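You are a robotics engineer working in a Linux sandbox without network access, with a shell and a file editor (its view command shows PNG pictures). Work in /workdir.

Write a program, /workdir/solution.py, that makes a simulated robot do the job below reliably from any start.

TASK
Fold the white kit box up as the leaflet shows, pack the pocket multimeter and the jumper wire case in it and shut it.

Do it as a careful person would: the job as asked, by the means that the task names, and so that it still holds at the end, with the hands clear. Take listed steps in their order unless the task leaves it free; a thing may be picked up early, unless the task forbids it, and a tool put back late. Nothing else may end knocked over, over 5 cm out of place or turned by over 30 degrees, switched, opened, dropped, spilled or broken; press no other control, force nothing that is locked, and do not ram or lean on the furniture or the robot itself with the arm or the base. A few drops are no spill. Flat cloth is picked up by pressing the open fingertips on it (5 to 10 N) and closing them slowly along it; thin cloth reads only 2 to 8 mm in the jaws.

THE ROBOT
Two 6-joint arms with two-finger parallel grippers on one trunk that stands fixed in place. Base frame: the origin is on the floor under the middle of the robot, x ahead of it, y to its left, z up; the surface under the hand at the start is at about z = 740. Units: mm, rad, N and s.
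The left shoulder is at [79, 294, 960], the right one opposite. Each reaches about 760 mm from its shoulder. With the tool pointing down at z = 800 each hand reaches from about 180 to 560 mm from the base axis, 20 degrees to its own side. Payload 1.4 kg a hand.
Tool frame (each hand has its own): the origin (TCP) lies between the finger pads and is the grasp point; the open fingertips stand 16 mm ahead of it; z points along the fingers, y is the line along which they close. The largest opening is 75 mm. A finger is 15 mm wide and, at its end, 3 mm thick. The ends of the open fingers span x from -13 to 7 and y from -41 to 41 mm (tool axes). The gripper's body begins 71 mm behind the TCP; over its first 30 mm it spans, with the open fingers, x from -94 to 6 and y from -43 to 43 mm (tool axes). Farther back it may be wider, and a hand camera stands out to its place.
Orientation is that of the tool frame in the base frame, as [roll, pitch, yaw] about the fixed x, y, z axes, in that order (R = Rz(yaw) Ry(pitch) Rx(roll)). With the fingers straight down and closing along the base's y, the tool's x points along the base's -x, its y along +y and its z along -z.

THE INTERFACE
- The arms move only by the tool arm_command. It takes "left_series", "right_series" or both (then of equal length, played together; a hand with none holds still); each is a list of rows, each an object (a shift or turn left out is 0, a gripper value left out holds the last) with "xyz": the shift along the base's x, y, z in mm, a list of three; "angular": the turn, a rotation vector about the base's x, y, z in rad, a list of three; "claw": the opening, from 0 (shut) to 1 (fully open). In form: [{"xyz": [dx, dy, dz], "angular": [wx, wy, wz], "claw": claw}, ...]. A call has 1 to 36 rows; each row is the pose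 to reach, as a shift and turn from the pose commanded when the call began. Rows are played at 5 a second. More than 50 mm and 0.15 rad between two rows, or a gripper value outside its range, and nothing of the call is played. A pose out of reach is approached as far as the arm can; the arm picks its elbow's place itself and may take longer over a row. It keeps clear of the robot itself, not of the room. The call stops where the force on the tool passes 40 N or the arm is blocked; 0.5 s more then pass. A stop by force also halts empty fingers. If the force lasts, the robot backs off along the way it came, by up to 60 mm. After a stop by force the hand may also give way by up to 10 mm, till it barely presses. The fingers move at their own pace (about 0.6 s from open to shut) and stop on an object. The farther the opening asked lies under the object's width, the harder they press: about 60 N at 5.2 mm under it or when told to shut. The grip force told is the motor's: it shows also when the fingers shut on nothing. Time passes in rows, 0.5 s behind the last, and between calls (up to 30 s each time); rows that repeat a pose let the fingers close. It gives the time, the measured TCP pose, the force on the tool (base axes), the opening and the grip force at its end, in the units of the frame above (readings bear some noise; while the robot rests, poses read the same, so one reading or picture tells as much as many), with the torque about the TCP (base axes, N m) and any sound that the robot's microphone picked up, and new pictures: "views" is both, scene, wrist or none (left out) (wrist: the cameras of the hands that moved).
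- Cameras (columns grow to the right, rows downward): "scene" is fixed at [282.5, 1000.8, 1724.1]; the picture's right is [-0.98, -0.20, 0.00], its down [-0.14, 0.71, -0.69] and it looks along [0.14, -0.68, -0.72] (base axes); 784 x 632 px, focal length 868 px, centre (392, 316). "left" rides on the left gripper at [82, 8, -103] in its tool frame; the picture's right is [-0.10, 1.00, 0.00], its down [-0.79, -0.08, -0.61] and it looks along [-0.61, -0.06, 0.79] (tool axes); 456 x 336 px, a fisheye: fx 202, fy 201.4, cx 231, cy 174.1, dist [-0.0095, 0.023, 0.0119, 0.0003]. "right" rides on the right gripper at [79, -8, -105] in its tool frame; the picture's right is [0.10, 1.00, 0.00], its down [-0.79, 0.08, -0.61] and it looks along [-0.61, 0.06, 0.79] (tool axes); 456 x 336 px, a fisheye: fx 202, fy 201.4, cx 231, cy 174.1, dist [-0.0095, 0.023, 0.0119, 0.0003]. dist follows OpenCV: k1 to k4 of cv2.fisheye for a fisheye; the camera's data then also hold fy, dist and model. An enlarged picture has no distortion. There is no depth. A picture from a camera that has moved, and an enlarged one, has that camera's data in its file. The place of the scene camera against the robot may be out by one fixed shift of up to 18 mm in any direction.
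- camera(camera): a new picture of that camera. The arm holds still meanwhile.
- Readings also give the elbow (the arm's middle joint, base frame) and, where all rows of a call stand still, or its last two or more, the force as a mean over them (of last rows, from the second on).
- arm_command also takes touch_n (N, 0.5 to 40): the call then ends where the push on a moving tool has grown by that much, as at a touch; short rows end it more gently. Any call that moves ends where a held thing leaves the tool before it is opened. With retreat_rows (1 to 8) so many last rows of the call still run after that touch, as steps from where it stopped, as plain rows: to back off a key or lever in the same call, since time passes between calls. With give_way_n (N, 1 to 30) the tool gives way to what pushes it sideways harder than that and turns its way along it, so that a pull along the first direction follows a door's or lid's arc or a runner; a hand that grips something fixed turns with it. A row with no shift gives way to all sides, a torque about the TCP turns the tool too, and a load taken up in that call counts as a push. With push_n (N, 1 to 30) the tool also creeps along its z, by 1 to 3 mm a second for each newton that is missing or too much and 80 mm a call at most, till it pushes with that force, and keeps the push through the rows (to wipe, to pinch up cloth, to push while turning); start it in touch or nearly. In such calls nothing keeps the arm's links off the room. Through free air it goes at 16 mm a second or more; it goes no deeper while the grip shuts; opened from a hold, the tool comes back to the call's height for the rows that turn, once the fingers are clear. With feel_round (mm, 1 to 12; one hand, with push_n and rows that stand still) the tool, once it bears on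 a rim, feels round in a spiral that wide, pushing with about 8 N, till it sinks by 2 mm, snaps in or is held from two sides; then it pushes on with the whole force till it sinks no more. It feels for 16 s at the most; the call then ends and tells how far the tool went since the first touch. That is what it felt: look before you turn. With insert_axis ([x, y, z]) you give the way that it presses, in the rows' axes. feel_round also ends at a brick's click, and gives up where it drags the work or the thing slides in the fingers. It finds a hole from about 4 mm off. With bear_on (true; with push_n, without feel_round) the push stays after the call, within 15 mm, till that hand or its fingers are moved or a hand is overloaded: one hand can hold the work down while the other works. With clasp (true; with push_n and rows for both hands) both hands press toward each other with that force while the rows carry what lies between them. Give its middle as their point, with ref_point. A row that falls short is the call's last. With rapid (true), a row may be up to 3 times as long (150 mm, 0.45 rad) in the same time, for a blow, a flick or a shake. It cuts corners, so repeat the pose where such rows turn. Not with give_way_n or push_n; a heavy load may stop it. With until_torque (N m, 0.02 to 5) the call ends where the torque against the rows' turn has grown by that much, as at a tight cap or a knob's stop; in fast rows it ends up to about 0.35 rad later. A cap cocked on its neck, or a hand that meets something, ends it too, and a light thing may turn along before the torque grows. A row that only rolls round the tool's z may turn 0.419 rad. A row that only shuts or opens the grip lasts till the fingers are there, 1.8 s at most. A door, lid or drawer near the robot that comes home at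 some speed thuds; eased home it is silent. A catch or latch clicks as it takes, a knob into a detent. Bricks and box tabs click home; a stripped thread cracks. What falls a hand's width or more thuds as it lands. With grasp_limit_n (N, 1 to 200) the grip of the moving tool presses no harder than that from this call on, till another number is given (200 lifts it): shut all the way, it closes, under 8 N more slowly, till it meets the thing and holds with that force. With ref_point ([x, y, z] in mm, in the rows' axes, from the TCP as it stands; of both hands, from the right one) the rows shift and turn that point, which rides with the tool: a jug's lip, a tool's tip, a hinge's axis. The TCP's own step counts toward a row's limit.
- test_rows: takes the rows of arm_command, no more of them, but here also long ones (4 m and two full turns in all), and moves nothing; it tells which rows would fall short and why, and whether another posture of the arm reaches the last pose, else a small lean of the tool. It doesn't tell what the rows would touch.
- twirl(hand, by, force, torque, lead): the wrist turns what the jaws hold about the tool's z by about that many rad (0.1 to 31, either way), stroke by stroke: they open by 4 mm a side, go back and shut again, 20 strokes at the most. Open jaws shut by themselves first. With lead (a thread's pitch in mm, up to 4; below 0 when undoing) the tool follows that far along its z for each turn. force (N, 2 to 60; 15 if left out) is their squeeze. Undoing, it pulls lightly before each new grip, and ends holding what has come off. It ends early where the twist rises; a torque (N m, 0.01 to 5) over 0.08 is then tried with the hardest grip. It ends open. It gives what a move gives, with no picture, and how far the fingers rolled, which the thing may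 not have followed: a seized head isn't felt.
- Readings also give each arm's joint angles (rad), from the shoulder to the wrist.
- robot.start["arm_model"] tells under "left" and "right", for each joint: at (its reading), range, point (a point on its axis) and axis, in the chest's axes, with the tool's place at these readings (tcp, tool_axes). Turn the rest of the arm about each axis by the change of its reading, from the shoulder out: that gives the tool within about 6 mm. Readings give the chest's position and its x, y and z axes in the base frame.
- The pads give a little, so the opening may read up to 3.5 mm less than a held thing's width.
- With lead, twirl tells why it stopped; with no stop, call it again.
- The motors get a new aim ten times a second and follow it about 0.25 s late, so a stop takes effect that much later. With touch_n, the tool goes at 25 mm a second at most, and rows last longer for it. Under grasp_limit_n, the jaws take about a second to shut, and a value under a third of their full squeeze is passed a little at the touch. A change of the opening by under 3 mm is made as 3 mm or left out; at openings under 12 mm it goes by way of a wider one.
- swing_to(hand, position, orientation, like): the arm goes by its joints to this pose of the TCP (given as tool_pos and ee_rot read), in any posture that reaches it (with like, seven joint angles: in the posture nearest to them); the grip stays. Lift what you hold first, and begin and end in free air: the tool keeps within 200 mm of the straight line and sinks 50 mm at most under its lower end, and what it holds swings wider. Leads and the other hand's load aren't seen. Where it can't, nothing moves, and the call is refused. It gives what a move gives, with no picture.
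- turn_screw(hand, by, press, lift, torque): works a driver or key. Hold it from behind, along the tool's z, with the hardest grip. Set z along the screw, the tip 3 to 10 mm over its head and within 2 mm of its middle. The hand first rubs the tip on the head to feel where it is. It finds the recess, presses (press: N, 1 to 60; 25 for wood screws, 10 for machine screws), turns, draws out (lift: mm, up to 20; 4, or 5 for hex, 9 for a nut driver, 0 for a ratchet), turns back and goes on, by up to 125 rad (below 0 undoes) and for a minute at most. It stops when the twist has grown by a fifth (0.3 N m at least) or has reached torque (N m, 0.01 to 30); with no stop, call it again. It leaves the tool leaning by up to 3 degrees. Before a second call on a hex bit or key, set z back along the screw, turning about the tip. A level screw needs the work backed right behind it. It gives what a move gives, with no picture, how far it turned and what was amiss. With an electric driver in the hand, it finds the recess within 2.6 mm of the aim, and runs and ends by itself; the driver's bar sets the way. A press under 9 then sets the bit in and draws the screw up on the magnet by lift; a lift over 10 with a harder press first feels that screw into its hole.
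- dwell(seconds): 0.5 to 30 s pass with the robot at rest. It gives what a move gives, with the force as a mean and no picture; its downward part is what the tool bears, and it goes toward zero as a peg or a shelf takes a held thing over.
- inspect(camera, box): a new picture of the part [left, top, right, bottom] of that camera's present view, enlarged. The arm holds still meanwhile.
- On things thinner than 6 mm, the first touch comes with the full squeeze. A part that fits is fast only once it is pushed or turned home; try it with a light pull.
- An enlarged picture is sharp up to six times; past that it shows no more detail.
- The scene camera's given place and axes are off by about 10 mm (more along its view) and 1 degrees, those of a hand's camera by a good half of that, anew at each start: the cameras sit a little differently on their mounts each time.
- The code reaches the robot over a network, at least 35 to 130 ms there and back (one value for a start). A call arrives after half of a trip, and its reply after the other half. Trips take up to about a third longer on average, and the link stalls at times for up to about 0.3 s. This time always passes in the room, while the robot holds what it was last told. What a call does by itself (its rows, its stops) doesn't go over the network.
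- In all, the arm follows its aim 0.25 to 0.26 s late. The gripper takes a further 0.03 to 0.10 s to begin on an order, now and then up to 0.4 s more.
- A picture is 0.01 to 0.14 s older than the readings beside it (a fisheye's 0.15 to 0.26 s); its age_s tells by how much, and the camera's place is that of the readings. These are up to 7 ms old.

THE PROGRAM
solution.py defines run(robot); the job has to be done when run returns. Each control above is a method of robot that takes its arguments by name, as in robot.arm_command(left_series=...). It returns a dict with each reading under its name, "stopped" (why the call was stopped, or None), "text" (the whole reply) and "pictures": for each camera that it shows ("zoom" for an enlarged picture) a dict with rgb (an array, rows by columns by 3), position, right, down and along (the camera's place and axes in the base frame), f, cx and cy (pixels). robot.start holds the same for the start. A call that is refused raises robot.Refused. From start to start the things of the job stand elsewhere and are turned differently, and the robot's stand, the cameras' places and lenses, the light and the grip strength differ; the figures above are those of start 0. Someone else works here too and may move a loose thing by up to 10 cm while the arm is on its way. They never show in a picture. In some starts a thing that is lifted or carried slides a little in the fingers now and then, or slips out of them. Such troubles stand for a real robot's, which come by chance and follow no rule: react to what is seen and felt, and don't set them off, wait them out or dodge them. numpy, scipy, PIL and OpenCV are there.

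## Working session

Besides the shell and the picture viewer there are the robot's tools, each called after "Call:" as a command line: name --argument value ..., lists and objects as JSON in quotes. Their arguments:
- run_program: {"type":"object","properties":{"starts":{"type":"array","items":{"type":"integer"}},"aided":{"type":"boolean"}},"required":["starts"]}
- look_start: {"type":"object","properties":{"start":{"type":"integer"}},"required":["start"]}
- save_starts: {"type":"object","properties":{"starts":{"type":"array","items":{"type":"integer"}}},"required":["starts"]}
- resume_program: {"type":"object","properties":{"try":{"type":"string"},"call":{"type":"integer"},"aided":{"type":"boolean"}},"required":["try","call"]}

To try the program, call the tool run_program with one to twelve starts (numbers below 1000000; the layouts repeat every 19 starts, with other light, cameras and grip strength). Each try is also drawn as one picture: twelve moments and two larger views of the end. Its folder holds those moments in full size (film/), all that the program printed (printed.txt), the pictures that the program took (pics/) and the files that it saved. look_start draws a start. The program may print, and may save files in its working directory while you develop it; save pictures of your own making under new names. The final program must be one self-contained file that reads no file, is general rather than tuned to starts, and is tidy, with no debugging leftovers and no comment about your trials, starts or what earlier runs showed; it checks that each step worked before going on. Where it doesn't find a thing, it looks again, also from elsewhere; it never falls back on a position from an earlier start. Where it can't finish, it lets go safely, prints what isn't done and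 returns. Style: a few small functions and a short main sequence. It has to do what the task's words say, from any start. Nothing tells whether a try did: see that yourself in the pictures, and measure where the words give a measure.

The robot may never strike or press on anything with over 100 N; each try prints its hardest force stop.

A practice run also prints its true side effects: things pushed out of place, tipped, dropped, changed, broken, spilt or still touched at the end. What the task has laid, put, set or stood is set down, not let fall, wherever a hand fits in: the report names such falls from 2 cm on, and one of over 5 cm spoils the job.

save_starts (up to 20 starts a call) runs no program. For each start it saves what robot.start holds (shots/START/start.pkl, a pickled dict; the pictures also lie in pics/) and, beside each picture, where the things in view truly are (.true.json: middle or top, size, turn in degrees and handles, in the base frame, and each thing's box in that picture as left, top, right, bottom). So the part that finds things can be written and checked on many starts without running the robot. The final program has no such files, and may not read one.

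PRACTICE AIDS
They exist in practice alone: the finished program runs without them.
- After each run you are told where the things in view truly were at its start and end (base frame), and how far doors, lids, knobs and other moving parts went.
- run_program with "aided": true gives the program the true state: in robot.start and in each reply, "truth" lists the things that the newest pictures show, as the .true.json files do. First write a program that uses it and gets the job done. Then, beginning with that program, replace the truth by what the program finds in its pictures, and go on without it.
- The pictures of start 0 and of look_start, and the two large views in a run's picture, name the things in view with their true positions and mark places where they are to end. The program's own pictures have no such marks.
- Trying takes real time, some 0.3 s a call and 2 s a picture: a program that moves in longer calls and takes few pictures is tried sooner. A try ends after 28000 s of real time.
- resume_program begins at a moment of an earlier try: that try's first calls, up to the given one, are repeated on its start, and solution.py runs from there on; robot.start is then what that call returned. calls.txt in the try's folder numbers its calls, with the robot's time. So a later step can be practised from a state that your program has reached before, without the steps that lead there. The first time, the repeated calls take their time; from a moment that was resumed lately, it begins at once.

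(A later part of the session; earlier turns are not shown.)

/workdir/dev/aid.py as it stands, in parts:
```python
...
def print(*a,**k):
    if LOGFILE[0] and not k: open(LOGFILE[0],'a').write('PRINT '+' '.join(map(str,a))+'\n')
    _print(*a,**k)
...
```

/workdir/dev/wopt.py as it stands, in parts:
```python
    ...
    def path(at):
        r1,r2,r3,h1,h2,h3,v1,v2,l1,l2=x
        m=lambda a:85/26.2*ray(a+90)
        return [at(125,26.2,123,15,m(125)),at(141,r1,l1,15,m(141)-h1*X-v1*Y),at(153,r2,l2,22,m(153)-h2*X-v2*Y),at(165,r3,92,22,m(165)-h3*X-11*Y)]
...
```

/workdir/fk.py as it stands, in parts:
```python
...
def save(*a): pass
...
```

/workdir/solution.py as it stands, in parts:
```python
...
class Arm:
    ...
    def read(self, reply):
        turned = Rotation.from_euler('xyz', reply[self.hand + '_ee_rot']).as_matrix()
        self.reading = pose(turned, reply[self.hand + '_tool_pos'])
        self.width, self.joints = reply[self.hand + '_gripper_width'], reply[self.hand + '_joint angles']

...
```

Call:
run_program --starts '[136,137,138,139,140,141,142,143,144,145,146,147]'

```text
start 136: the program ran to its end; ended at 1539 s after 690 calls; force stops 1, the hardest at 40 N; side effects: none; picture: runs/112_start136/film.png
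truly, at the start (base frame, mm): white kit box middle [498.0, 268.0, 741.0], turned -15.0 degrees; pocket multimeter middle [415.0, -128.0, 751.0], turned -148.0 degrees; white kit box inside top [499.0, 270.0, 743.0], turned -15.0 degrees; jumper wire case middle [549.0, -12.0, 749.0], turned 157.0 degrees; white kit box left side middle [382.0, 299.0, 741.0], turned to 0.0 degrees (shut 90.0, open 0.0); white kit box left front ear middle [355.0, 195.0, 741.0], turned to -0.0 degrees (shut 90.0, open 0.0); white kit box left back ear middle [409.0, 400.0, 741.0], turned to 0.0 degrees (shut 90.0, open 0.0); white kit box front wall middle [471.0, 166.0, 741.0], turned to -0.0 degrees (shut 90.0, open 0.0); white kit box wall top middle [465.0, 140.0, 741.0], turned to -0.0 degrees (shut 90.0, open 0.0); white kit box inner wall middle [458.0, 115.0, 741.0], turned to 0.0 degrees (shut 90.0, open 0.0); white kit box back wall middle [525.0, 370.0, 741.0], turned to -0.0 degrees (shut 90.0, open 0.0); white kit box left lid wing middle [445.0, 498.0, 741.0], turned to 0.0 degrees (shut 90.0, open 0.0); white kit box right side middle [614.0, 238.0, 741.0], turned to 0.0 degrees (shut 90.0, open 0.0); white kit box right front ear middle [587.0, 134.0, 741.0], turned to -0.0 degrees (shut 90.0, open 0.0); white kit box lid middle [550.0, 467.0, 741.0], turned to 0.0 degrees (shut 90.0, open 0.0)
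truly, at the end (base frame, mm): white kit box inside top [372.0, 47.0, 743.0], turned -3.0 degrees; white kit box back wall middle [376.0, 128.0, 765.0], turned to 87.4 degrees (shut 90.0, open 0.0)
truly, parts that move: white kit box left side turns from 90 (shut) to 0 (open) degrees: 0 at the start, 0 to 149.7 on the way, 90.4 at the end; white kit box left front ear turns from 90 (shut) to 0 (open) degrees: -0 at the start, -32.9 to 149.3 on the way, 89.6 at the end; white kit box left back ear turns from 90 (shut) to 0 (open) degrees: 0 at the start, -33.5 to 149.9 on the way, 89.4 at the end; white kit box front wall turns from 90 (shut) to 0 (open) degrees: -0 at the start, -4.5 to 90.7 on the way, 89.5 at the end; white kit box wall top turns from 90 (shut) to 0 (open) degrees: -0 at the start, -0.3 to 82.8 on the way, 80.9 at the end; white kit box inner wall turns from 90 (shut) to 0 (open) degrees: 0 at the start, 0 to 137.3 on the way, 98.1 at the end; white kit box back wall turns from 90 (shut) to 0 (open) degrees: -0 at the start, -1.1 to 90.5 on the way, 87.4 at the end; white kit box left lid wing turns from 90 (shut) to 0 (open) degrees: 0 at the start, 0 to 172 on the way, 102.5 at the end
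The box is folded up, packed and shut.

start 137: the program ran to its end; ended at 1439 s after 643 calls; force stops 0; side effects: none; picture: runs/112_start137/film.png
truly, at the start (base frame, mm): white kit box middle [493.0, 102.0, 741.0], turned 22.0 degrees; pocket multimeter middle [454.0, -315.0, 751.0], turned 154.0 degrees; white kit box inside top [492.0, 103.0, 743.0], turned 22.0 degrees; jumper wire case middle [720.0, -138.0, 749.0], turned 144.0 degrees; white kit box left back ear middle [342.0, 155.0, 741.0], turned to 0.0 degrees (shut 90.0, open 0.0); white kit box left side middle [381.0, 57.0, 741.0], turned to 0.0 degrees (shut 90.0, open 0.0); white kit box left lid wing middle [313.0, 255.0, 741.0], turned to 0.0 degrees (shut 90.0, open 0.0); white kit box back wall middle [454.0, 200.0, 741.0], turned to -0.0 degrees (shut 90.0, open 0.0); white kit box lid middle [417.0, 292.0, 741.0], turned to 0.0 degrees (shut 90.0, open 0.0); white kit box left front ear middle [421.0, -42.0, 741.0], turned to -0.0 degrees (shut 90.0, open 0.0); white kit box lid flap middle [381.0, 381.0, 741.0], turned to 0.0 degrees (shut 90.0, open 0.0); white kit box front wall middle [532.0, 4.0, 741.0], turned to -0.0 degrees (shut 90.0, open 0.0); white kit box right back ear middle [565.0, 243.0, 741.0], turned to 0.0 degrees (shut 90.0, open 0.0); white kit box wall top middle [541.0, -21.0, 741.0], turned to -0.0 degrees (shut 90.0, open 0.0); white kit box right lid wing middle [518.0, 336.0, 741.0], turned to 0.0 degrees (shut 90.0, open 0.0); white kit box right side middle [604.0, 146.0, 741.0], turned to 0.0 degrees (shut 90.0, open 0.0)
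truly, at the end (base frame, mm): 
truly, parts that move: white kit box left back ear turns from 90 (shut) to 0 (open) degrees: 0 at the start, -32.2 to 149.4 on the way, 89.4 at the end; white kit box left side turns from 90 (shut) to 0 (open) degrees: 0 at the start, 0 to 149.4 on the way, 89.6 at the end; white kit box left lid wing turns from 90 (shut) to 0 (open) degrees: 0 at the start, 0 to 172 on the way, 102.3 at the end; white kit box back wall turns from 90 (shut) to 0 (open) degrees: -0 at the start, -1.1 to 90.5 on the way, 87.4 at the end; white kit box lid turns from 90 (shut) to 0 (open) degrees: 0 at the start, -3.7 to 94.2 on the way, 93 at the end; white kit box left front ear turns from 90 (shut) to 0 (open) degrees: -0 at the start, -31.6 to 150 on the way, 89.6 at the end; white kit box lid flap turns from 90 (shut) to 0 (open) degrees: 0 at the start, 0 to 127.4 on the way, 86.6 at the end; white kit box front wall turns from 90 (shut) to 0 (open) degrees: -0 at the start, -3.1 to 90.6 on the way, 89.5 at the end
The box is folded up, packed and shut.

start 138: the program ran to its end; ended at 1462 s after 669 calls; force stops 0; side effects: none; picture: runs/112_start138/film.png
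truly, at the start (base frame, mm): white kit box middle [305.0, 24.0, 741.0], turned 3.0 degrees; pocket multimeter middle [419.0, -316.0, 751.0], turned -54.0 degrees; white kit box inside top [305.0, 26.0, 743.0], turned 3.0 degrees; jumper wire case middle [489.0, -167.0, 749.0], turned -86.0 degrees; white kit box back wall middle [300.0, 129.0, 741.0], turned to -0.0 degrees (shut 90.0, open 0.0); white kit box left side middle [185.0, 19.0, 741.0], turned to 0.0 degrees (shut 90.0, open 0.0); white kit box left back ear middle [181.0, 123.0, 741.0], turned to 0.0 degrees (shut 90.0, open 0.0); white kit box front wall middle [310.0, -81.0, 741.0], turned to -0.0 degrees (shut 90.0, open 0.0); white kit box inner wall middle [312.0, -134.0, 741.0], turned to 0.0 degrees (shut 90.0, open 0.0); white kit box right side middle [425.0, 30.0, 741.0], turned to 0.0 degrees (shut 90.0, open 0.0); white kit box left front ear middle [190.0, -89.0, 741.0], turned to -0.0 degrees (shut 90.0, open 0.0); white kit box wall top middle [311.0, -108.0, 741.0], turned to -0.0 degrees (shut 90.0, open 0.0); white kit box lid middle [296.0, 229.0, 741.0], turned to 0.0 degrees (shut 90.0, open 0.0); white kit box right back ear middle [420.0, 134.0, 741.0], turned to 0.0 degrees (shut 90.0, open 0.0); white kit box left lid wing middle [186.0, 227.0, 741.0], turned to 0.0 degrees (shut 90.0, open 0.0); white kit box right front ear middle [430.0, -78.0, 741.0], turned to -0.0 degrees (shut 90.0, open 0.0)
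truly, at the end (base frame, mm): 
truly, parts that move: white kit box back wall turns from 90 (shut) to 0 (open) degrees: -0 at the start, -0.9 to 90.5 on the way, 87.4 at the end; white kit box left side turns from 90 (shut) to 0 (open) degrees: 0 at the start, 0 to 150 on the way, 89.6 at the end; white kit box left back ear turns from 90 (shut) to 0 (open) degrees: 0 at the start, -34.3 to 149.3 on the way, 89.4 at the end; white kit box front wall turns from 90 (shut) to 0 (open) degrees: -0 at the start, -0.5 to 90.6 on the way, 89.5 at the end; white kit box inner wall turns from 90 (shut) to 0 (open) degrees: 0 at the start, 0 to 128.9 on the way, 98.3 at the end; white kit box right side turns from 90 (shut) to 0 (open) degrees: 0 at the start, 0 to 147.8 on the way, 89.7 at the end; white kit box left front ear turns from 90 (shut) to 0 (open) degrees: -0 at the start, -33.8 to 148.6 on the way, 89.6 at the end; white kit box wall top turns from 90 (shut) to 0 (open) degrees: -0 at the start, -1.3 to 81.9 on the way, 80.7 at the end
Trying again, as the right hand is held up.
The box is folded up, packed and shut.

start 139: the program ran to its end; ended at 1446 s after 655 calls; force stops 0; side effects: none; picture: runs/112_start139/film.png
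truly, at the start (base frame, mm): white kit box middle [284.0, 235.0, 741.0], turned 7.0 degrees; pocket multimeter middle [552.0, -140.0, 751.0], turned 7.0 degrees; white kit box inside top [284.0, 236.0, 743.0], turned 7.0 degrees; jumper wire case middle [320.0, -125.0, 749.0], turned -85.0 degrees; white kit box right side middle [403.0, 249.0, 741.0], turned to 0.0 degrees (shut 90.0, open 0.0); white kit box front wall middle [297.0, 130.0, 741.0], turned to -0.0 degrees (shut 90.0, open 0.0); white kit box right front ear middle [416.0, 142.0, 741.0], turned to -0.0 degrees (shut 90.0, open 0.0); white kit box wall top middle [300.0, 103.0, 741.0], turned to -0.0 degrees (shut 90.0, open 0.0); white kit box inner wall middle [303.0, 77.0, 741.0], turned to 0.0 degrees (shut 90.0, open 0.0); white kit box back wall middle [271.0, 339.0, 741.0], turned to -0.0 degrees (shut 90.0, open 0.0); white kit box right back ear middle [390.0, 353.0, 741.0], turned to 0.0 degrees (shut 90.0, open 0.0); white kit box left side middle [165.0, 220.0, 741.0], turned to 0.0 degrees (shut 90.0, open 0.0); white kit box left front ear middle [178.0, 114.0, 741.0], turned to -0.0 degrees (shut 90.0, open 0.0); white kit box left back ear middle [152.0, 324.0, 741.0], turned to 0.0 degrees (shut 90.0, open 0.0); white kit box lid middle [259.0, 438.0, 741.0], turned to 0.0 degrees (shut 90.0, open 0.0); white kit box right lid wing middle [368.0, 455.0, 741.0], turned to 0.0 degrees (shut 90.0, open 0.0)
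truly, at the end (base frame, mm): white kit box inside top [388.0, 55.0, 743.0], turned 0.0 degrees; white kit box back wall middle [389.0, 136.0, 765.0], turned to 87.4 degrees (shut 90.0, open 0.0)
truly, parts that move: white kit box right side turns from 90 (shut) to 0 (open) degrees: 0 at the start, 0 to 148.7 on the way, 89.6 at the end; white kit box front wall turns from 90 (shut) to 0 (open) degrees: -0 at the start, -2.1 to 90.7 on the way, 89.5 at the end; white kit box right front ear turns from 90 (shut) to 0 (open) degrees: -0 at the start, -29.4 to 148.8 on the way, 89.6 at the end; white kit box wall top turns from 90 (shut) to 0 (open) degrees: -0 at the start, -1.5 to 80.5 on the way, 79.2 at the end; white kit box inner wall turns from 90 (shut) to 0 (open) degrees: 0 at the start, 0 to 130.2 on the way, 99.8 at the end; white kit box back wall turns from 90 (shut) to 0 (open) degrees: -0 at the start, -0.5 to 90.5 on the way, 87.4 at the end; white kit box right back ear turns from 90 (shut) to 0 (open) degrees: 0 at the start, -29.9 to 149.3 on the way, 89.4 at the end; white kit box left side turns from 90 (shut) to 0 (open) degrees: 0 at the start, 0 to 159 on the way, 91.2 at the end
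The box is folded up, packed and shut.

start 140: the program ran to its end; ended at 1466 s after 661 calls; force stops 1, the hardest at 40 N; side effects: none; picture: runs/112_start140/film.png
truly, at the start (base frame, mm): white kit box middle [277.0, 149.0, 741.0], turned 8.0 degrees; pocket multimeter middle [248.0, -201.0, 751.0], turned -151.0 degrees; white kit box inside top [276.0, 151.0, 743.0], turned 8.0 degrees; jumper wire case middle [556.0, -142.0, 749.0], turned 11.0 degrees; white kit box right side middle [396.0, 167.0, 741.0], turned to 0.0 degrees (shut 90.0, open 0.0); white kit box right back ear middle [380.0, 270.0, 741.0], turned to 0.0 degrees (shut 90.0, open 0.0); white kit box right front ear middle [411.0, 60.0, 741.0], turned to -0.0 degrees (shut 90.0, open 0.0); white kit box back wall middle [262.0, 254.0, 741.0], turned to -0.0 degrees (shut 90.0, open 0.0); white kit box front wall middle [292.0, 45.0, 741.0], turned to -0.0 degrees (shut 90.0, open 0.0); white kit box wall top middle [296.0, 19.0, 741.0], turned to -0.0 degrees (shut 90.0, open 0.0); white kit box inner wall middle [299.0, -7.0, 741.0], turned to 0.0 degrees (shut 90.0, open 0.0); white kit box left side middle [158.0, 132.0, 741.0], turned to 0.0 degrees (shut 90.0, open 0.0); white kit box right lid wing middle [356.0, 371.0, 741.0], turned to 0.0 degrees (shut 90.0, open 0.0); white kit box lid middle [247.0, 353.0, 741.0], turned to 0.0 degrees (shut 90.0, open 0.0); white kit box left back ear middle [143.0, 236.0, 741.0], turned to 0.0 degrees (shut 90.0, open 0.0); white kit box left front ear middle [173.0, 26.0, 741.0], turned to -0.0 degrees (shut 90.0, open 0.0)
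truly, at the end (base frame, mm): white kit box middle [380.0, 44.0, 741.0], turned -4.0 degrees; white kit box back wall middle [385.0, 127.0, 765.0], turned to 87.4 degrees (shut 90.0, open 0.0)
truly, parts that move: white kit box right side turns from 90 (shut) to 0 (open) degrees: 0 at the start, 0 to 150.9 on the way, 89.8 at the end; white kit box right back ear turns from 90 (shut) to 0 (open) degrees: 0 at the start, -37.8 to 149.3 on the way, 89.4 at the end; white kit box right front ear turns from 90 (shut) to 0 (open) degrees: -0 at the start, -37.3 to 148.4 on the way, 89.6 at the end; white kit box back wall turns from 90 (shut) to 0 (open) degrees: -0 at the start, -1.1 to 90.5 on the way, 87.4 at the end; white kit box front wall turns from 90 (shut) to 0 (open) degrees: -0 at the start, -0.6 to 90.7 on the way, 89.5 at the end; white kit box wall top turns from 90 (shut) to 0 (open) degrees: -0 at the start, -0.3 to 80.4 on the way, 78.7 at the end; white kit box inner wall turns from 90 (shut) to 0 (open) degrees: 0 at the start, 0 to 131.1 on the way, 100.2 at the end; white kit box left side turns from 90 (shut) to 0 (open) degrees: 0 at the start, 0 to 160.2 on the way, 90.9 at the end
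Trying again, as the jumper wire case has to be taken another way.
The box is folded up, packed and shut.

start 141: the program ran to its end; ended at 1422 s after 655 calls; force stops 0; side effects: none; picture: runs/112_start141/film.png
truly, at the start (base frame, mm): white kit box middle [370.0, 169.0, 741.0], turned -31.0 degrees; pocket multimeter middle [262.0, -174.0, 751.0], turned -84.0 degrees; white kit box inside top [370.0, 170.0, 743.0], turned -31.0 degrees; jumper wire case middle [541.0, -139.0, 749.0], turned 62.0 degrees; white kit box left side middle [267.0, 231.0, 741.0], turned to 0.0 degrees (shut 90.0, open 0.0); white kit box left front ear middle [211.0, 139.0, 741.0], turned to -0.0 degrees (shut 90.0, open 0.0); white kit box front wall middle [315.0, 79.0, 741.0], turned to -0.0 degrees (shut 90.0, open 0.0); white kit box wall top middle [301.0, 56.0, 741.0], turned to -0.0 degrees (shut 90.0, open 0.0); white kit box inner wall middle [288.0, 33.0, 741.0], turned to 0.0 degrees (shut 90.0, open 0.0); white kit box left back ear middle [321.0, 320.0, 741.0], turned to 0.0 degrees (shut 90.0, open 0.0); white kit box back wall middle [424.0, 259.0, 741.0], turned to -0.0 degrees (shut 90.0, open 0.0); white kit box right side middle [472.0, 107.0, 741.0], turned to 0.0 degrees (shut 90.0, open 0.0); white kit box right front ear middle [417.0, 15.0, 741.0], turned to -0.0 degrees (shut 90.0, open 0.0); white kit box right back ear middle [526.0, 196.0, 741.0], turned to 0.0 degrees (shut 90.0, open 0.0); white kit box left lid wing middle [383.0, 404.0, 741.0], turned to 0.0 degrees (shut 90.0, open 0.0); white kit box lid middle [476.0, 345.0, 741.0], turned to 0.0 degrees (shut 90.0, open 0.0)
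truly, at the end (base frame, mm): white kit box inside top [370.0, 46.0, 743.0], turned -5.0 degrees
truly, parts that move: white kit box left side turns from 90 (shut) to 0 (open) degrees: 0 at the start, 0 to 149.7 on the way, 89.6 at the end; white kit box left front ear turns from 90 (shut) to 0 (open) degrees: -0 at the start, -32.8 to 149.2 on the way, 89.6 at the end; white kit box front wall turns from 90 (shut) to 0 (open) degrees: -0 at the start, -0.3 to 90.6 on the way, 89.5 at the end; white kit box wall top turns from 90 (shut) to 0 (open) degrees: -0 at the start, -0.2 to 82.6 on the way, 81 at the end; white kit box inner wall turns from 90 (shut) to 0 (open) degrees: 0 at the start, 0 to 128.8 on the way, 98 at the end; white kit box left back ear turns from 90 (shut) to 0 (open) degrees: 0 at the start, -33.4 to 149.1 on the way, 89.4 at the end; white kit box back wall turns from 90 (shut) to 0 (open) degrees: -0 at the start, -0.7 to 90.5 on the way, 87.5 at the end; white kit box right side turns from 90 (shut) to 0 (open) degrees: 0 at the start, 0 to 151.3 on the way, 89.6 at the end
The box is folded up, packed and shut.

start 142: the program ran to its end; ended at 1314 s after 614 calls; force stops 0; side effects: none; picture: runs/112_start142/film.png
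truly, at the start (base frame, mm): white kit box middle [429.0, -24.0, 741.0], turned -28.0 degrees; pocket multimeter middle [461.0, -344.0, 751.0], turned -59.0 degrees; white kit box inside top [430.0, -22.0, 743.0], turned -28.0 degrees; jumper wire case middle [648.0, -174.0, 749.0], turned 82.0 degrees; white kit box left side middle [323.0, 33.0, 741.0], turned to 0.0 degrees (shut 90.0, open 0.0); white kit box left front ear middle [272.0, -62.0, 741.0], turned to -0.0 degrees (shut 90.0, open 0.0); white kit box left back ear middle [372.0, 125.0, 741.0], turned to 0.0 degrees (shut 90.0, open 0.0); white kit box inner wall middle [354.0, -164.0, 741.0], turned to 0.0 degrees (shut 90.0, open 0.0); white kit box wall top middle [367.0, -141.0, 741.0], turned to -0.0 degrees (shut 90.0, open 0.0); white kit box front wall middle [379.0, -117.0, 741.0], turned to -0.0 degrees (shut 90.0, open 0.0); white kit box back wall middle [478.0, 69.0, 741.0], turned to -0.0 degrees (shut 90.0, open 0.0); white kit box left lid wing middle [429.0, 212.0, 741.0], turned to 0.0 degrees (shut 90.0, open 0.0); white kit box right front ear middle [484.0, -175.0, 741.0], turned to -0.0 degrees (shut 90.0, open 0.0); white kit box lid middle [525.0, 157.0, 741.0], turned to 0.0 degrees (shut 90.0, open 0.0); white kit box right side middle [535.0, -80.0, 741.0], turned to 0.0 degrees (shut 90.0, open 0.0); white kit box right back ear middle [584.0, 12.0, 741.0], turned to 0.0 degrees (shut 90.0, open 0.0)
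truly, at the end (base frame, mm): white kit box inside top [376.0, 34.0, 743.0], turned -7.0 degrees
truly, parts that move: white kit box left side turns from 90 (shut) to 0 (open) degrees: 0 at the start, 0 to 149.5 on the way, 89.6 at the end; white kit box left front ear turns from 90 (shut) to 0 (open) degrees: -0 at the start, -31.9 to 148.6 on the way, 89.6 at the end; white kit box left back ear turns from 90 (shut) to 0 (open) degrees: 0 at the start, -32.5 to 149.6 on the way, 89.4 at the end; white kit box inner wall turns from 90 (shut) to 0 (open) degrees: 0 at the start, 0 to 136.2 on the way, 97.8 at the end; white kit box wall top turns from 90 (shut) to 0 (open) degrees: -0 at the start, -0 to 82.8 on the way, 81.3 at the end; white kit box front wall turns from 90 (shut) to 0 (open) degrees: -0 at the start, -2.8 to 90.6 on the way, 89.5 at the end; white kit box back wall turns from 90 (shut) to 0 (open) degrees: -0 at the start, -0.5 to 90.5 on the way, 87.4 at the end; white kit box left lid wing turns from 90 (shut) to 0 (open) degrees: 0 at the start, 0 to 172 on the way, 102.4 at the end
The box is folded up, packed and shut.

start 143: the program ran to its end; ended at 1428 s after 667 calls; force stops 1, the hardest at 40 N; side effects: none; picture: runs/112_start143/film.png
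truly, at the start (base frame, mm): white kit box middle [316.0, 71.0, 741.0], turned 11.0 degrees; pocket multimeter middle [384.0, -183.0, 751.0], turned -14.0 degrees; white kit box inside top [316.0, 72.0, 743.0], turned 11.0 degrees; jumper wire case middle [508.0, -180.0, 749.0], turned -176.0 degrees; white kit box left side middle [198.0, 48.0, 741.0], turned to 0.0 degrees (shut 90.0, open 0.0); white kit box back wall middle [296.0, 174.0, 741.0], turned to -0.0 degrees (shut 90.0, open 0.0); white kit box left back ear middle [179.0, 151.0, 741.0], turned to 0.0 degrees (shut 90.0, open 0.0); white kit box inner wall middle [346.0, -85.0, 741.0], turned to 0.0 degrees (shut 90.0, open 0.0); white kit box front wall middle [336.0, -33.0, 741.0], turned to -0.0 degrees (shut 90.0, open 0.0); white kit box wall top middle [341.0, -59.0, 741.0], turned to -0.0 degrees (shut 90.0, open 0.0); white kit box left front ear middle [219.0, -58.0, 741.0], turned to -0.0 degrees (shut 90.0, open 0.0); white kit box right side middle [434.0, 93.0, 741.0], turned to 0.0 degrees (shut 90.0, open 0.0); white kit box right back ear middle [414.0, 196.0, 741.0], turned to 0.0 degrees (shut 90.0, open 0.0); white kit box lid middle [277.0, 272.0, 741.0], turned to 0.0 degrees (shut 90.0, open 0.0); white kit box left lid wing middle [168.0, 254.0, 741.0], turned to 0.0 degrees (shut 90.0, open 0.0); white kit box right front ear middle [455.0, -12.0, 741.0], turned to -0.0 degrees (shut 90.0, open 0.0)
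truly, at the end (base frame, mm): white kit box inside top [385.0, 43.0, 743.0], turned -3.0 degrees
truly, parts that move: white kit box left side turns from 90 (shut) to 0 (open) degrees: 0 at the start, 0 to 149.7 on the way, 90.7 at the end; white kit box back wall turns from 90 (shut) to 0 (open) degrees: -0 at the start, -1 to 90.5 on the way, 87.4 at the end; white kit box left back ear turns from 90 (shut) to 0 (open) degrees: 0 at the start, -33.6 to 149.4 on the way, 89.4 at the end; white kit box inner wall turns from 90 (shut) to 0 (open) degrees: 0 at the start, -0.8 to 137.4 on the way, 99.9 at the end; white kit box front wall turns from 90 (shut) to 0 (open) degrees: -0 at the start, -0.3 to 90.7 on the way, 89.5 at the end; white kit box wall top turns from 90 (shut) to 0 (open) degrees: -0 at the start, -1.3 to 80.5 on the way, 79 at the end; white kit box left front ear turns from 90 (shut) to 0 (open) degrees: -0 at the start, -33 to 148.6 on the way, 89.6 at the end; white kit box right side turns from 90 (shut) to 0 (open) degrees: 0 at the start, 0 to 150 on the way, 91.4 at the end
The box is folded up, packed and shut.

start 144: the program ran to its end; ended at 1546 s after 676 calls; force stops 0; side effects: none; picture: runs/112_start144/film.png
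truly, at the start (base frame, mm): white kit box middle [464.0, 100.0, 741.0], turned 12.0 degrees; pocket multimeter middle [320.0, -214.0, 751.0], turned 155.0 degrees; white kit box inside top [464.0, 102.0, 743.0], turned 12.0 degrees; jumper wire case middle [519.0, -261.0, 749.0], turned -142.0 degrees; white kit box lid flap middle [403.0, 394.0, 741.0], turned to 0.0 degrees (shut 90.0, open 0.0); white kit box left lid wing middle [314.0, 282.0, 741.0], turned to 0.0 degrees (shut 90.0, open 0.0); white kit box lid middle [423.0, 301.0, 741.0], turned to 0.0 degrees (shut 90.0, open 0.0); white kit box left back ear middle [326.0, 178.0, 741.0], turned to 0.0 degrees (shut 90.0, open 0.0); white kit box right lid wing middle [530.0, 326.0, 741.0], turned to 0.0 degrees (shut 90.0, open 0.0); white kit box back wall middle [443.0, 203.0, 741.0], turned to -0.0 degrees (shut 90.0, open 0.0); white kit box right back ear middle [561.0, 227.0, 741.0], turned to 0.0 degrees (shut 90.0, open 0.0)
truly, at the end (base frame, mm): white kit box inside top [385.0, 45.0, 743.0], turned -4.0 degrees; white kit box back wall middle [391.0, 126.0, 765.0], turned to 87.4 degrees (shut 90.0, open 0.0)
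truly, parts that move: white kit box lid flap turns from 90 (shut) to 0 (open) degrees: 0 at the start, 0 to 127.4 on the way, 86.2 at the end; white kit box left lid wing turns from 90 (shut) to 0 (open) degrees: 0 at the start, 0 to 172 on the way, 102.4 at the end; white kit box lid turns from 90 (shut) to 0 (open) degrees: 0 at the start, -5.1 to 94.8 on the way, 93.5 at the end; white kit box left back ear turns from 90 (shut) to 0 (open) degrees: 0 at the start, -73.8 to 148.1 on the way, 89.5 at the end; white kit box right lid wing turns from 90 (shut) to 0 (open) degrees: 0 at the start, 0 to 172 on the way, 102.4 at the end; white kit box back wall turns from 90 (shut) to 0 (open) degrees: -0 at the start, -1.1 to 90.5 on the way, 87.4 at the end; white kit box right back ear turns from 90 (shut) to 0 (open) degrees: 0 at the start, -76.8 to 150.1 on the way, 89.5 at the end; white kit box left side turns from 90 (shut) to 0 (open) degrees: 0 at the start, 0 to 159.4 on the way, 91.3 at the end
The box is folded up, packed and shut.

start 145: the program ran to its end; ended at 1321 s after 611 calls; force stops 0; side effects: none; picture: runs/112_start145/film.png
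truly, at the start (base frame, mm): white kit box middle [396.0, 5.0, 741.0], turned -17.0 degrees; pocket multimeter middle [362.0, -304.0, 751.0], turned 4.0 degrees; white kit box inside top [396.0, 7.0, 743.0], turned -17.0 degrees; jumper wire case middle [537.0, -260.0, 749.0], turned -156.0 degrees; white kit box left side middle [281.0, 40.0, 741.0], turned to 0.0 degrees (shut 90.0, open 0.0); white kit box left front ear middle [250.0, -63.0, 741.0], turned to -0.0 degrees (shut 90.0, open 0.0); white kit box left back ear middle [312.0, 140.0, 741.0], turned to 0.0 degrees (shut 90.0, open 0.0); white kit box front wall middle [365.0, -96.0, 741.0], turned to -0.0 degrees (shut 90.0, open 0.0); white kit box back wall middle [427.0, 106.0, 741.0], turned to -0.0 degrees (shut 90.0, open 0.0); white kit box wall top middle [357.0, -121.0, 741.0], turned to -0.0 degrees (shut 90.0, open 0.0); white kit box inner wall middle [349.0, -147.0, 741.0], turned to 0.0 degrees (shut 90.0, open 0.0); white kit box left lid wing middle [352.0, 236.0, 741.0], turned to 0.0 degrees (shut 90.0, open 0.0); white kit box lid middle [456.0, 201.0, 741.0], turned to 0.0 degrees (shut 90.0, open 0.0); white kit box right side middle [511.0, -30.0, 741.0], turned to 0.0 degrees (shut 90.0, open 0.0); white kit box right front ear middle [479.0, -133.0, 741.0], turned to -0.0 degrees (shut 90.0, open 0.0); white kit box right back ear middle [541.0, 70.0, 741.0], turned to 0.0 degrees (shut 90.0, open 0.0)
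truly, at the end (base frame, mm): white kit box left back ear middle [326.0, 125.0, 765.0], turned to 89.5 degrees (shut 90.0, open 0.0)
truly, parts that move: white kit box left side turns from 90 (shut) to 0 (open) degrees: 0 at the start, 0 to 159 on the way, 90.9 at the end; white kit box left front ear turns from 90 (shut) to 0 (open) degrees: -0 at the start, -72.2 to 148.3 on the way, 89.6 at the end; white kit box left back ear turns from 90 (shut) to 0 (open) degrees: 0 at the start, -72.2 to 149.2 on the way, 89.5 at the end; white kit box front wall turns from 90 (shut) to 0 (open) degrees: -0 at the start, -1.6 to 90.6 on the way, 89.5 at the end; white kit box back wall turns from 90 (shut) to 0 (open) degrees: -0 at the start, -0.6 to 90.5 on the way, 87.4 at the end; white kit box wall top turns from 90 (shut) to 0 (open) degrees: -0 at the start, -1.7 to 80.4 on the way, 78.8 at the end; white kit box inner wall turns from 90 (shut) to 0 (open) degrees: 0 at the start, 0 to 140.9 on the way, 100.2 at the end; white kit box left lid wing turns from 90 (shut) to 0 (open) degrees: 0 at the start, 0 to 172 on the way, 102.4 at the end
The box is folded up, packed and shut.

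start 146: the program ran to its end; ended at 1441 s after 658 calls; force stops 0; side effects: none; picture: runs/112_start146/film.png
truly, at the start (base frame, mm): white kit box middle [428.0, 15.0, 741.0], turned -30.0 degrees; pocket multimeter middle [447.0, -311.0, 751.0], turned 134.0 degrees; white kit box inside top [429.0, 17.0, 743.0], turned -30.0 degrees; jumper wire case middle [578.0, -216.0, 749.0], turned 90.0 degrees; white kit box left side middle [324.0, 75.0, 741.0], turned to 0.0 degrees (shut 90.0, open 0.0); white kit box inner wall middle [349.0, -122.0, 741.0], turned to 0.0 degrees (shut 90.0, open 0.0); white kit box wall top middle [362.0, -99.0, 741.0], turned to -0.0 degrees (shut 90.0, open 0.0); white kit box left front ear middle [270.0, -18.0, 741.0], turned to -0.0 degrees (shut 90.0, open 0.0); white kit box right front ear middle [479.0, -138.0, 741.0], turned to -0.0 degrees (shut 90.0, open 0.0); white kit box front wall middle [375.0, -76.0, 741.0], turned to -0.0 degrees (shut 90.0, open 0.0); white kit box left back ear middle [376.0, 166.0, 741.0], turned to 0.0 degrees (shut 90.0, open 0.0); white kit box back wall middle [480.0, 107.0, 741.0], turned to -0.0 degrees (shut 90.0, open 0.0); white kit box left lid wing middle [436.0, 251.0, 741.0], turned to 0.0 degrees (shut 90.0, open 0.0); white kit box right side middle [532.0, -44.0, 741.0], turned to 0.0 degrees (shut 90.0, open 0.0); white kit box lid middle [530.0, 193.0, 741.0], turned to 0.0 degrees (shut 90.0, open 0.0); white kit box right back ear middle [584.0, 46.0, 741.0], turned to 0.0 degrees (shut 90.0, open 0.0)
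truly, at the end (base frame, mm): white kit box inside top [379.0, 45.0, 743.0], turned -4.0 degrees; white kit box back wall middle [384.0, 126.0, 765.0], turned to 87.5 degrees (shut 90.0, open 0.0)
truly, parts that move: white kit box left side turns from 90 (shut) to 0 (open) degrees: 0 at the start, 0 to 151.1 on the way, 89.6 at the end; white kit box inner wall turns from 90 (shut) to 0 (open) degrees: 0 at the start, 0 to 139.3 on the way, 100.1 at the end; white kit box wall top turns from 90 (shut) to 0 (open) degrees: -0 at the start, -1.4 to 80.7 on the way, 78.9 at the end; white kit box left front ear turns from 90 (shut) to 0 (open) degrees: -0 at the start, -37.7 to 149.9 on the way, 89.6 at the end; white kit box right front ear turns from 90 (shut) to 0 (open) degrees: -0 at the start, -75.3 to 148.8 on the way, 89.6 at the end; white kit box front wall turns from 90 (shut) to 0 (open) degrees: -0 at the start, -2.2 to 90.7 on the way, 89.5 at the end; white kit box left back ear turns from 90 (shut) to 0 (open) degrees: 0 at the start, -38.2 to 149.4 on the way, 89.4 at the end; white kit box back wall turns from 90 (shut) to 0 (open) degrees: -0 at the start, -0.8 to 90.5 on the way, 87.5 at the end
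The box is folded up, packed and shut.

start 147: the program ran to its end; ended at 1542 s after 712 calls; force stops 0; side effects: none; picture: runs/112_start147/film.png
truly, at the start (base frame, mm): white kit box middle [322.0, 163.0, 741.0], turned 22.0 degrees; pocket multimeter middle [340.0, -173.0, 751.0], turned 18.0 degrees; white kit box inside top [322.0, 165.0, 743.0], turned 22.0 degrees; jumper wire case middle [517.0, -74.0, 749.0], turned -178.0 degrees; white kit box back wall middle [282.0, 261.0, 741.0], turned to -0.0 degrees (shut 90.0, open 0.0); white kit box right back ear middle [393.0, 306.0, 741.0], turned to 0.0 degrees (shut 90.0, open 0.0); white kit box right side middle [433.0, 209.0, 741.0], turned to 0.0 degrees (shut 90.0, open 0.0); white kit box lid middle [244.0, 353.0, 741.0], turned to 0.0 degrees (shut 90.0, open 0.0); white kit box left back ear middle [172.0, 214.0, 741.0], turned to 0.0 degrees (shut 90.0, open 0.0); white kit box left side middle [211.0, 117.0, 741.0], turned to 0.0 degrees (shut 90.0, open 0.0); white kit box right lid wing middle [344.0, 398.0, 741.0], turned to 0.0 degrees (shut 90.0, open 0.0); white kit box front wall middle [363.0, 66.0, 741.0], turned to -0.0 degrees (shut 90.0, open 0.0); white kit box left lid wing middle [141.0, 314.0, 741.0], turned to 0.0 degrees (shut 90.0, open 0.0); white kit box right front ear middle [474.0, 110.0, 741.0], turned to -0.0 degrees (shut 90.0, open 0.0); white kit box wall top middle [373.0, 41.0, 741.0], turned to -0.0 degrees (shut 90.0, open 0.0); leaflet middle [614.0, 230.0, 873.0], turned -97.0 degrees
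truly, at the end (base frame, mm): white kit box middle [367.0, 41.0, 741.0], turned -3.0 degrees; white kit box inside top [367.0, 43.0, 743.0], turned -3.0 degrees
truly, parts that move: white kit box back wall turns from 90 (shut) to 0 (open) degrees: -0 at the start, -0.6 to 90.5 on the way, 87.4 at the end; white kit box right back ear turns from 90 (shut) to 0 (open) degrees: 0 at the start, -74.6 to 149.9 on the way, 89.4 at the end; white kit box right side turns from 90 (shut) to 0 (open) degrees: 0 at the start, 0 to 159.6 on the way, 90.7 at the end; white kit box lid turns from 90 (shut) to 0 (open) degrees: 0 at the start, -6.3 to 94.6 on the way, 93.3 at the end; white kit box left back ear turns from 90 (shut) to 0 (open) degrees: 0 at the start, -29.9 to 148.9 on the way, 89.4 at the end; white kit box left side turns from 90 (shut) to 0 (open) degrees: 0 at the start, 0 to 148.8 on the way, 89.6 at the end; white kit box right lid wing turns from 90 (shut) to 0 (open) degrees: 0 at the start, 0 to 172 on the way, 102.5 at the end; white kit box front wall turns from 90 (shut) to 0 (open) degrees: -0 at the start, -1.8 to 90.7 on the way, 89.5 at the end
Trying again, as the jaws missed the pocket multimeter.
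The box is folded up, packed and shut.
```

```bash
cd /workdir && cmp solution.py dev/solution_112.py && python - <<'E'
import glob,os
from PIL import Image, ImageDraw
W=Image.new('RGB',(6*330,4*290)); V=Image.new('RGB',(4*490,3*400))
for k,s in enumerate(range(136,148)):
    P=sorted(glob.glob(f'runs/112_start{s}/pics/*.png'),key=lambda f:int(os.path.basename(f)[:3]))
    inside=[f for f in P if 'right' in f][-1]
    for j,(f,box) in enumerate(((inside,(150,0,400,220)),(P[-1],(125,50,345,243)))):
        c=Image.open(f).convert('RGB').crop(box).resize((330,290),Image.LANCZOS)
        ImageDraw.Draw(c).text((3,3),f'{s} {os.path.basename(f)}',fill=(255,0,0))
        n=2*k+j; W.paste(c,(n%6*330,n//6*290))
    f=sorted(glob.glob(f'runs/112_start{s}/film/*.png'))[-1]
    c=Image.open(f).convert('RGB').crop((75,0,565,400)); ImageDraw.Draw(c).text((3,3),str(s),fill=(255,255,0)); V.paste(c,(k%4*490,k//4*400))
    L=open(f'runs/112_start{s}/calls.txt').read().split('\n'); T=[(float(l.split()[1]),l.split()[3]) for l in L if len(l.split())>3][-45:]
    print(s,'presses',sum(1 for a,b in zip(T,T[1:]) if b[1]=='dwell' and b[0]-a[0]>5.5))
W.save('m.png'); V.save('m2.png')
E
grep -n -i -E "debug|peek|start [0-9]|open\(|pickle|truth" solution.py; python -m pyflakes solution.py 2>&1 | head
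```

```text
136 presses 2
137 presses 2
138 presses 2
139 presses 2
140 presses 2
141 presses 2
142 presses 2
143 presses 2
144 presses 2
145 presses 2
146 presses 2
147 presses 2
python3.13: No module named pyflakes
```

View /workdir/m.png

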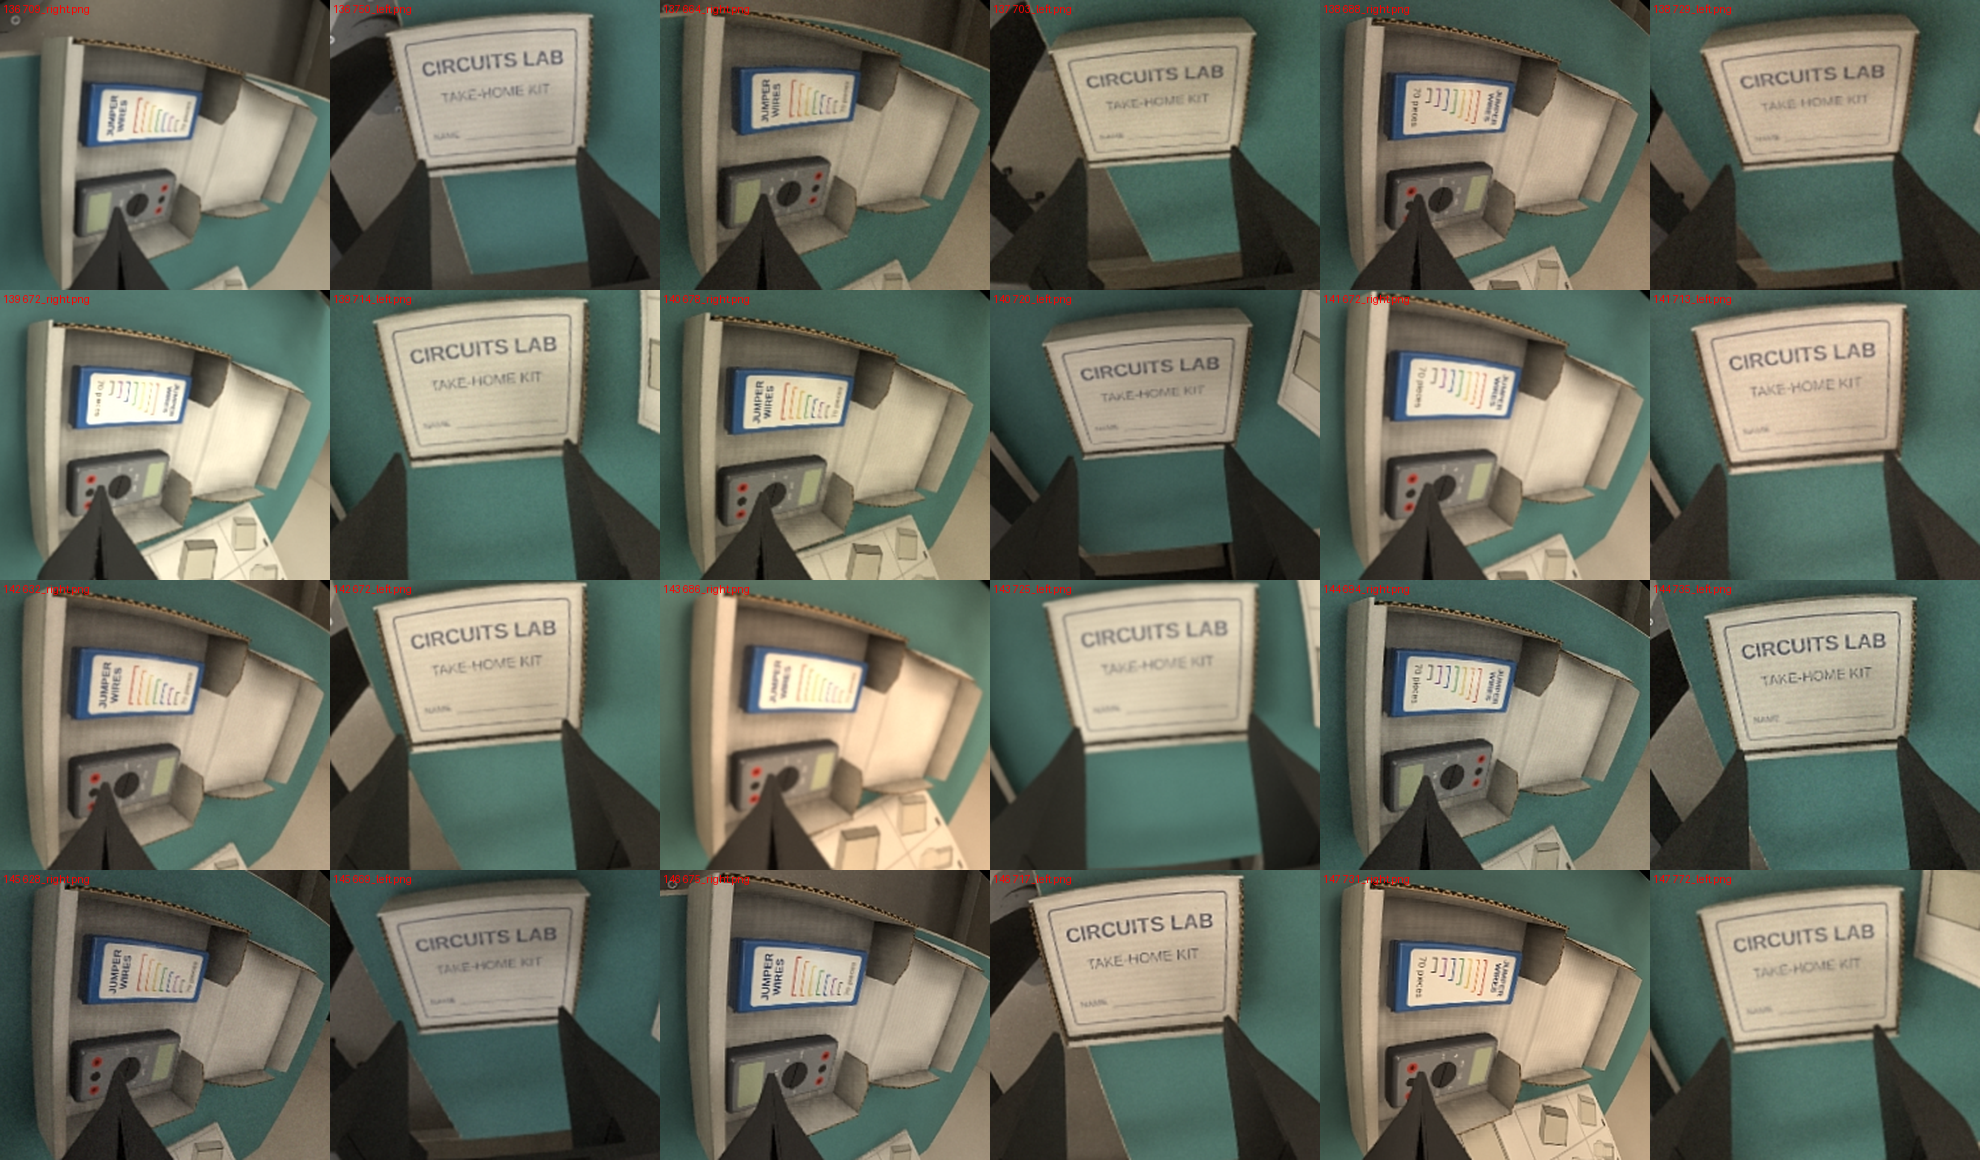

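View /workdir/m2.png

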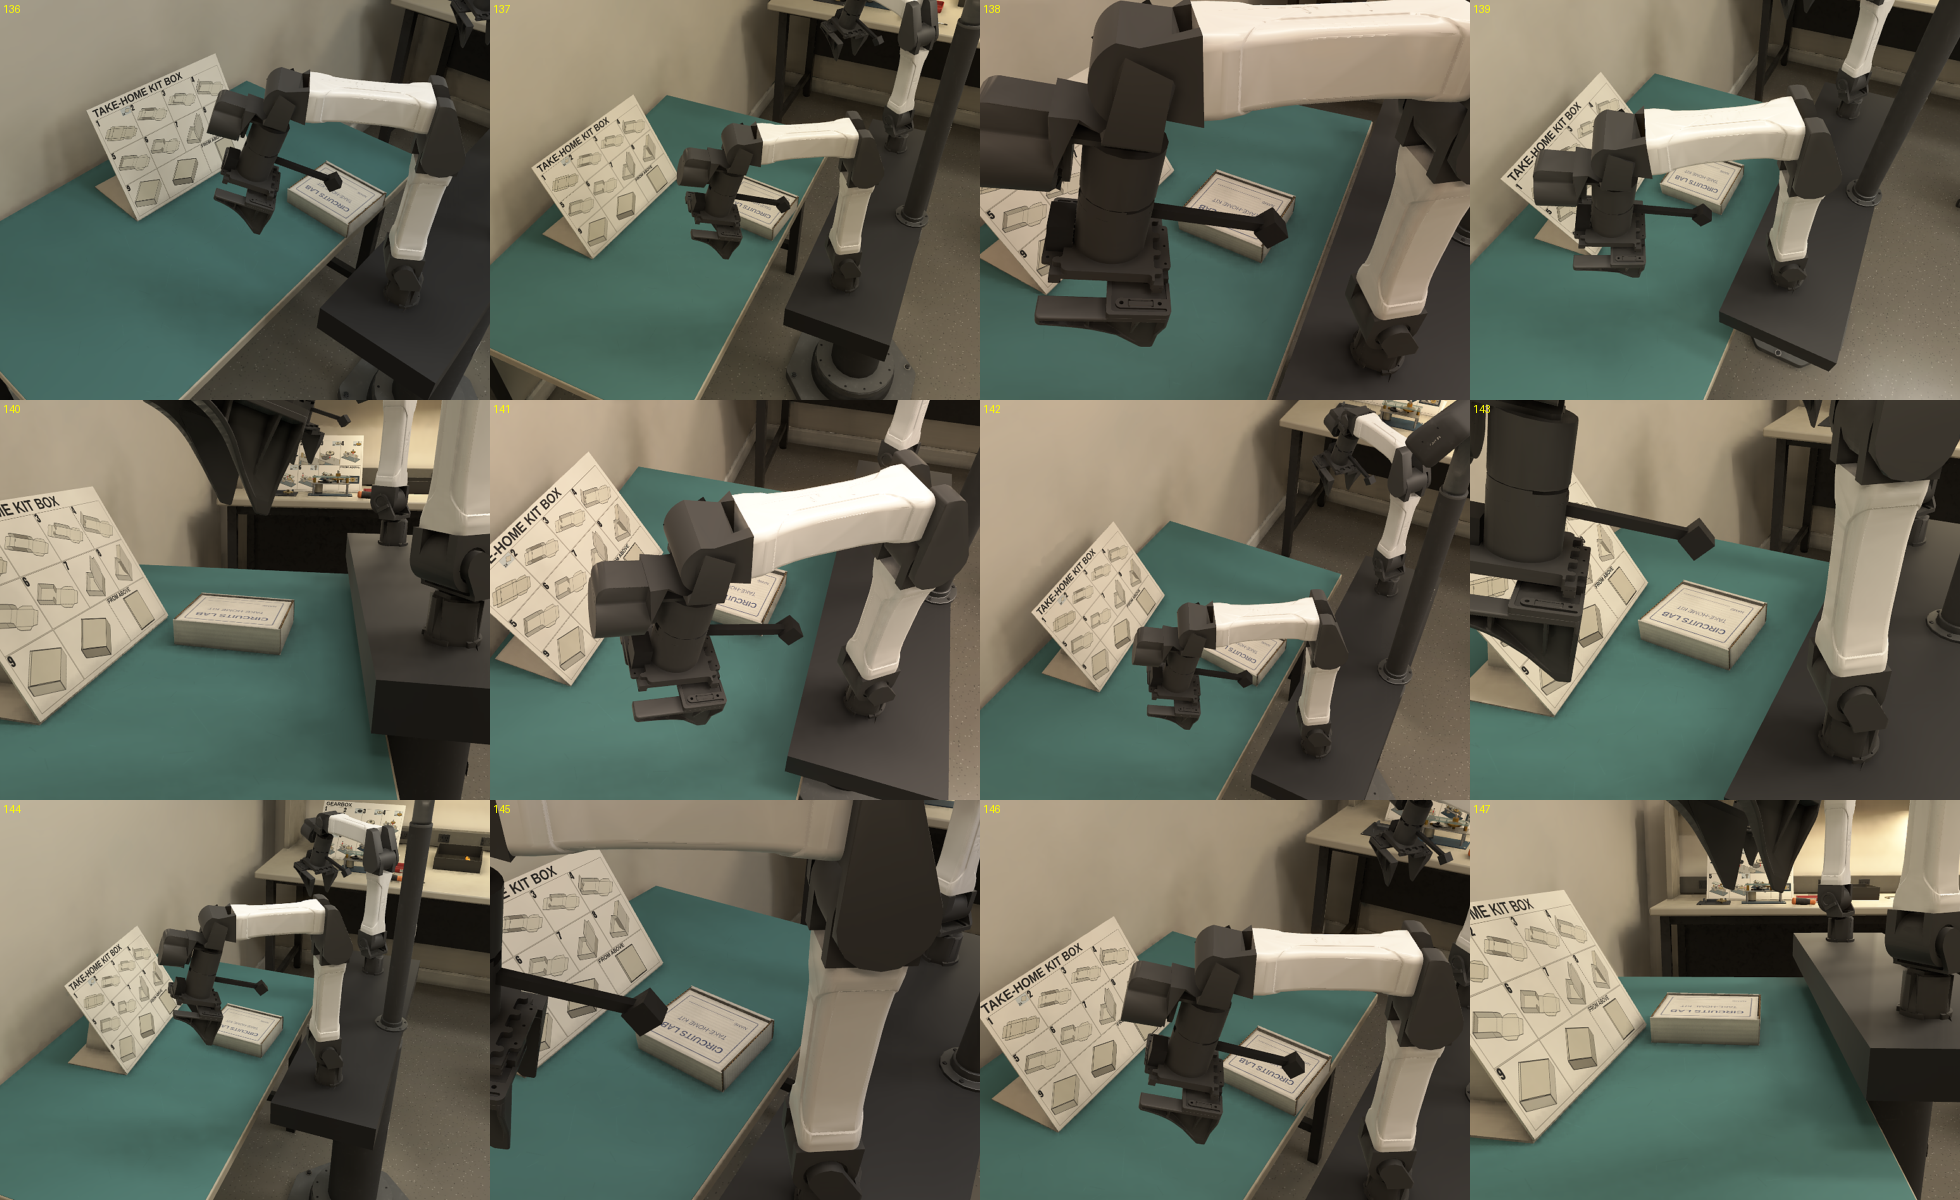

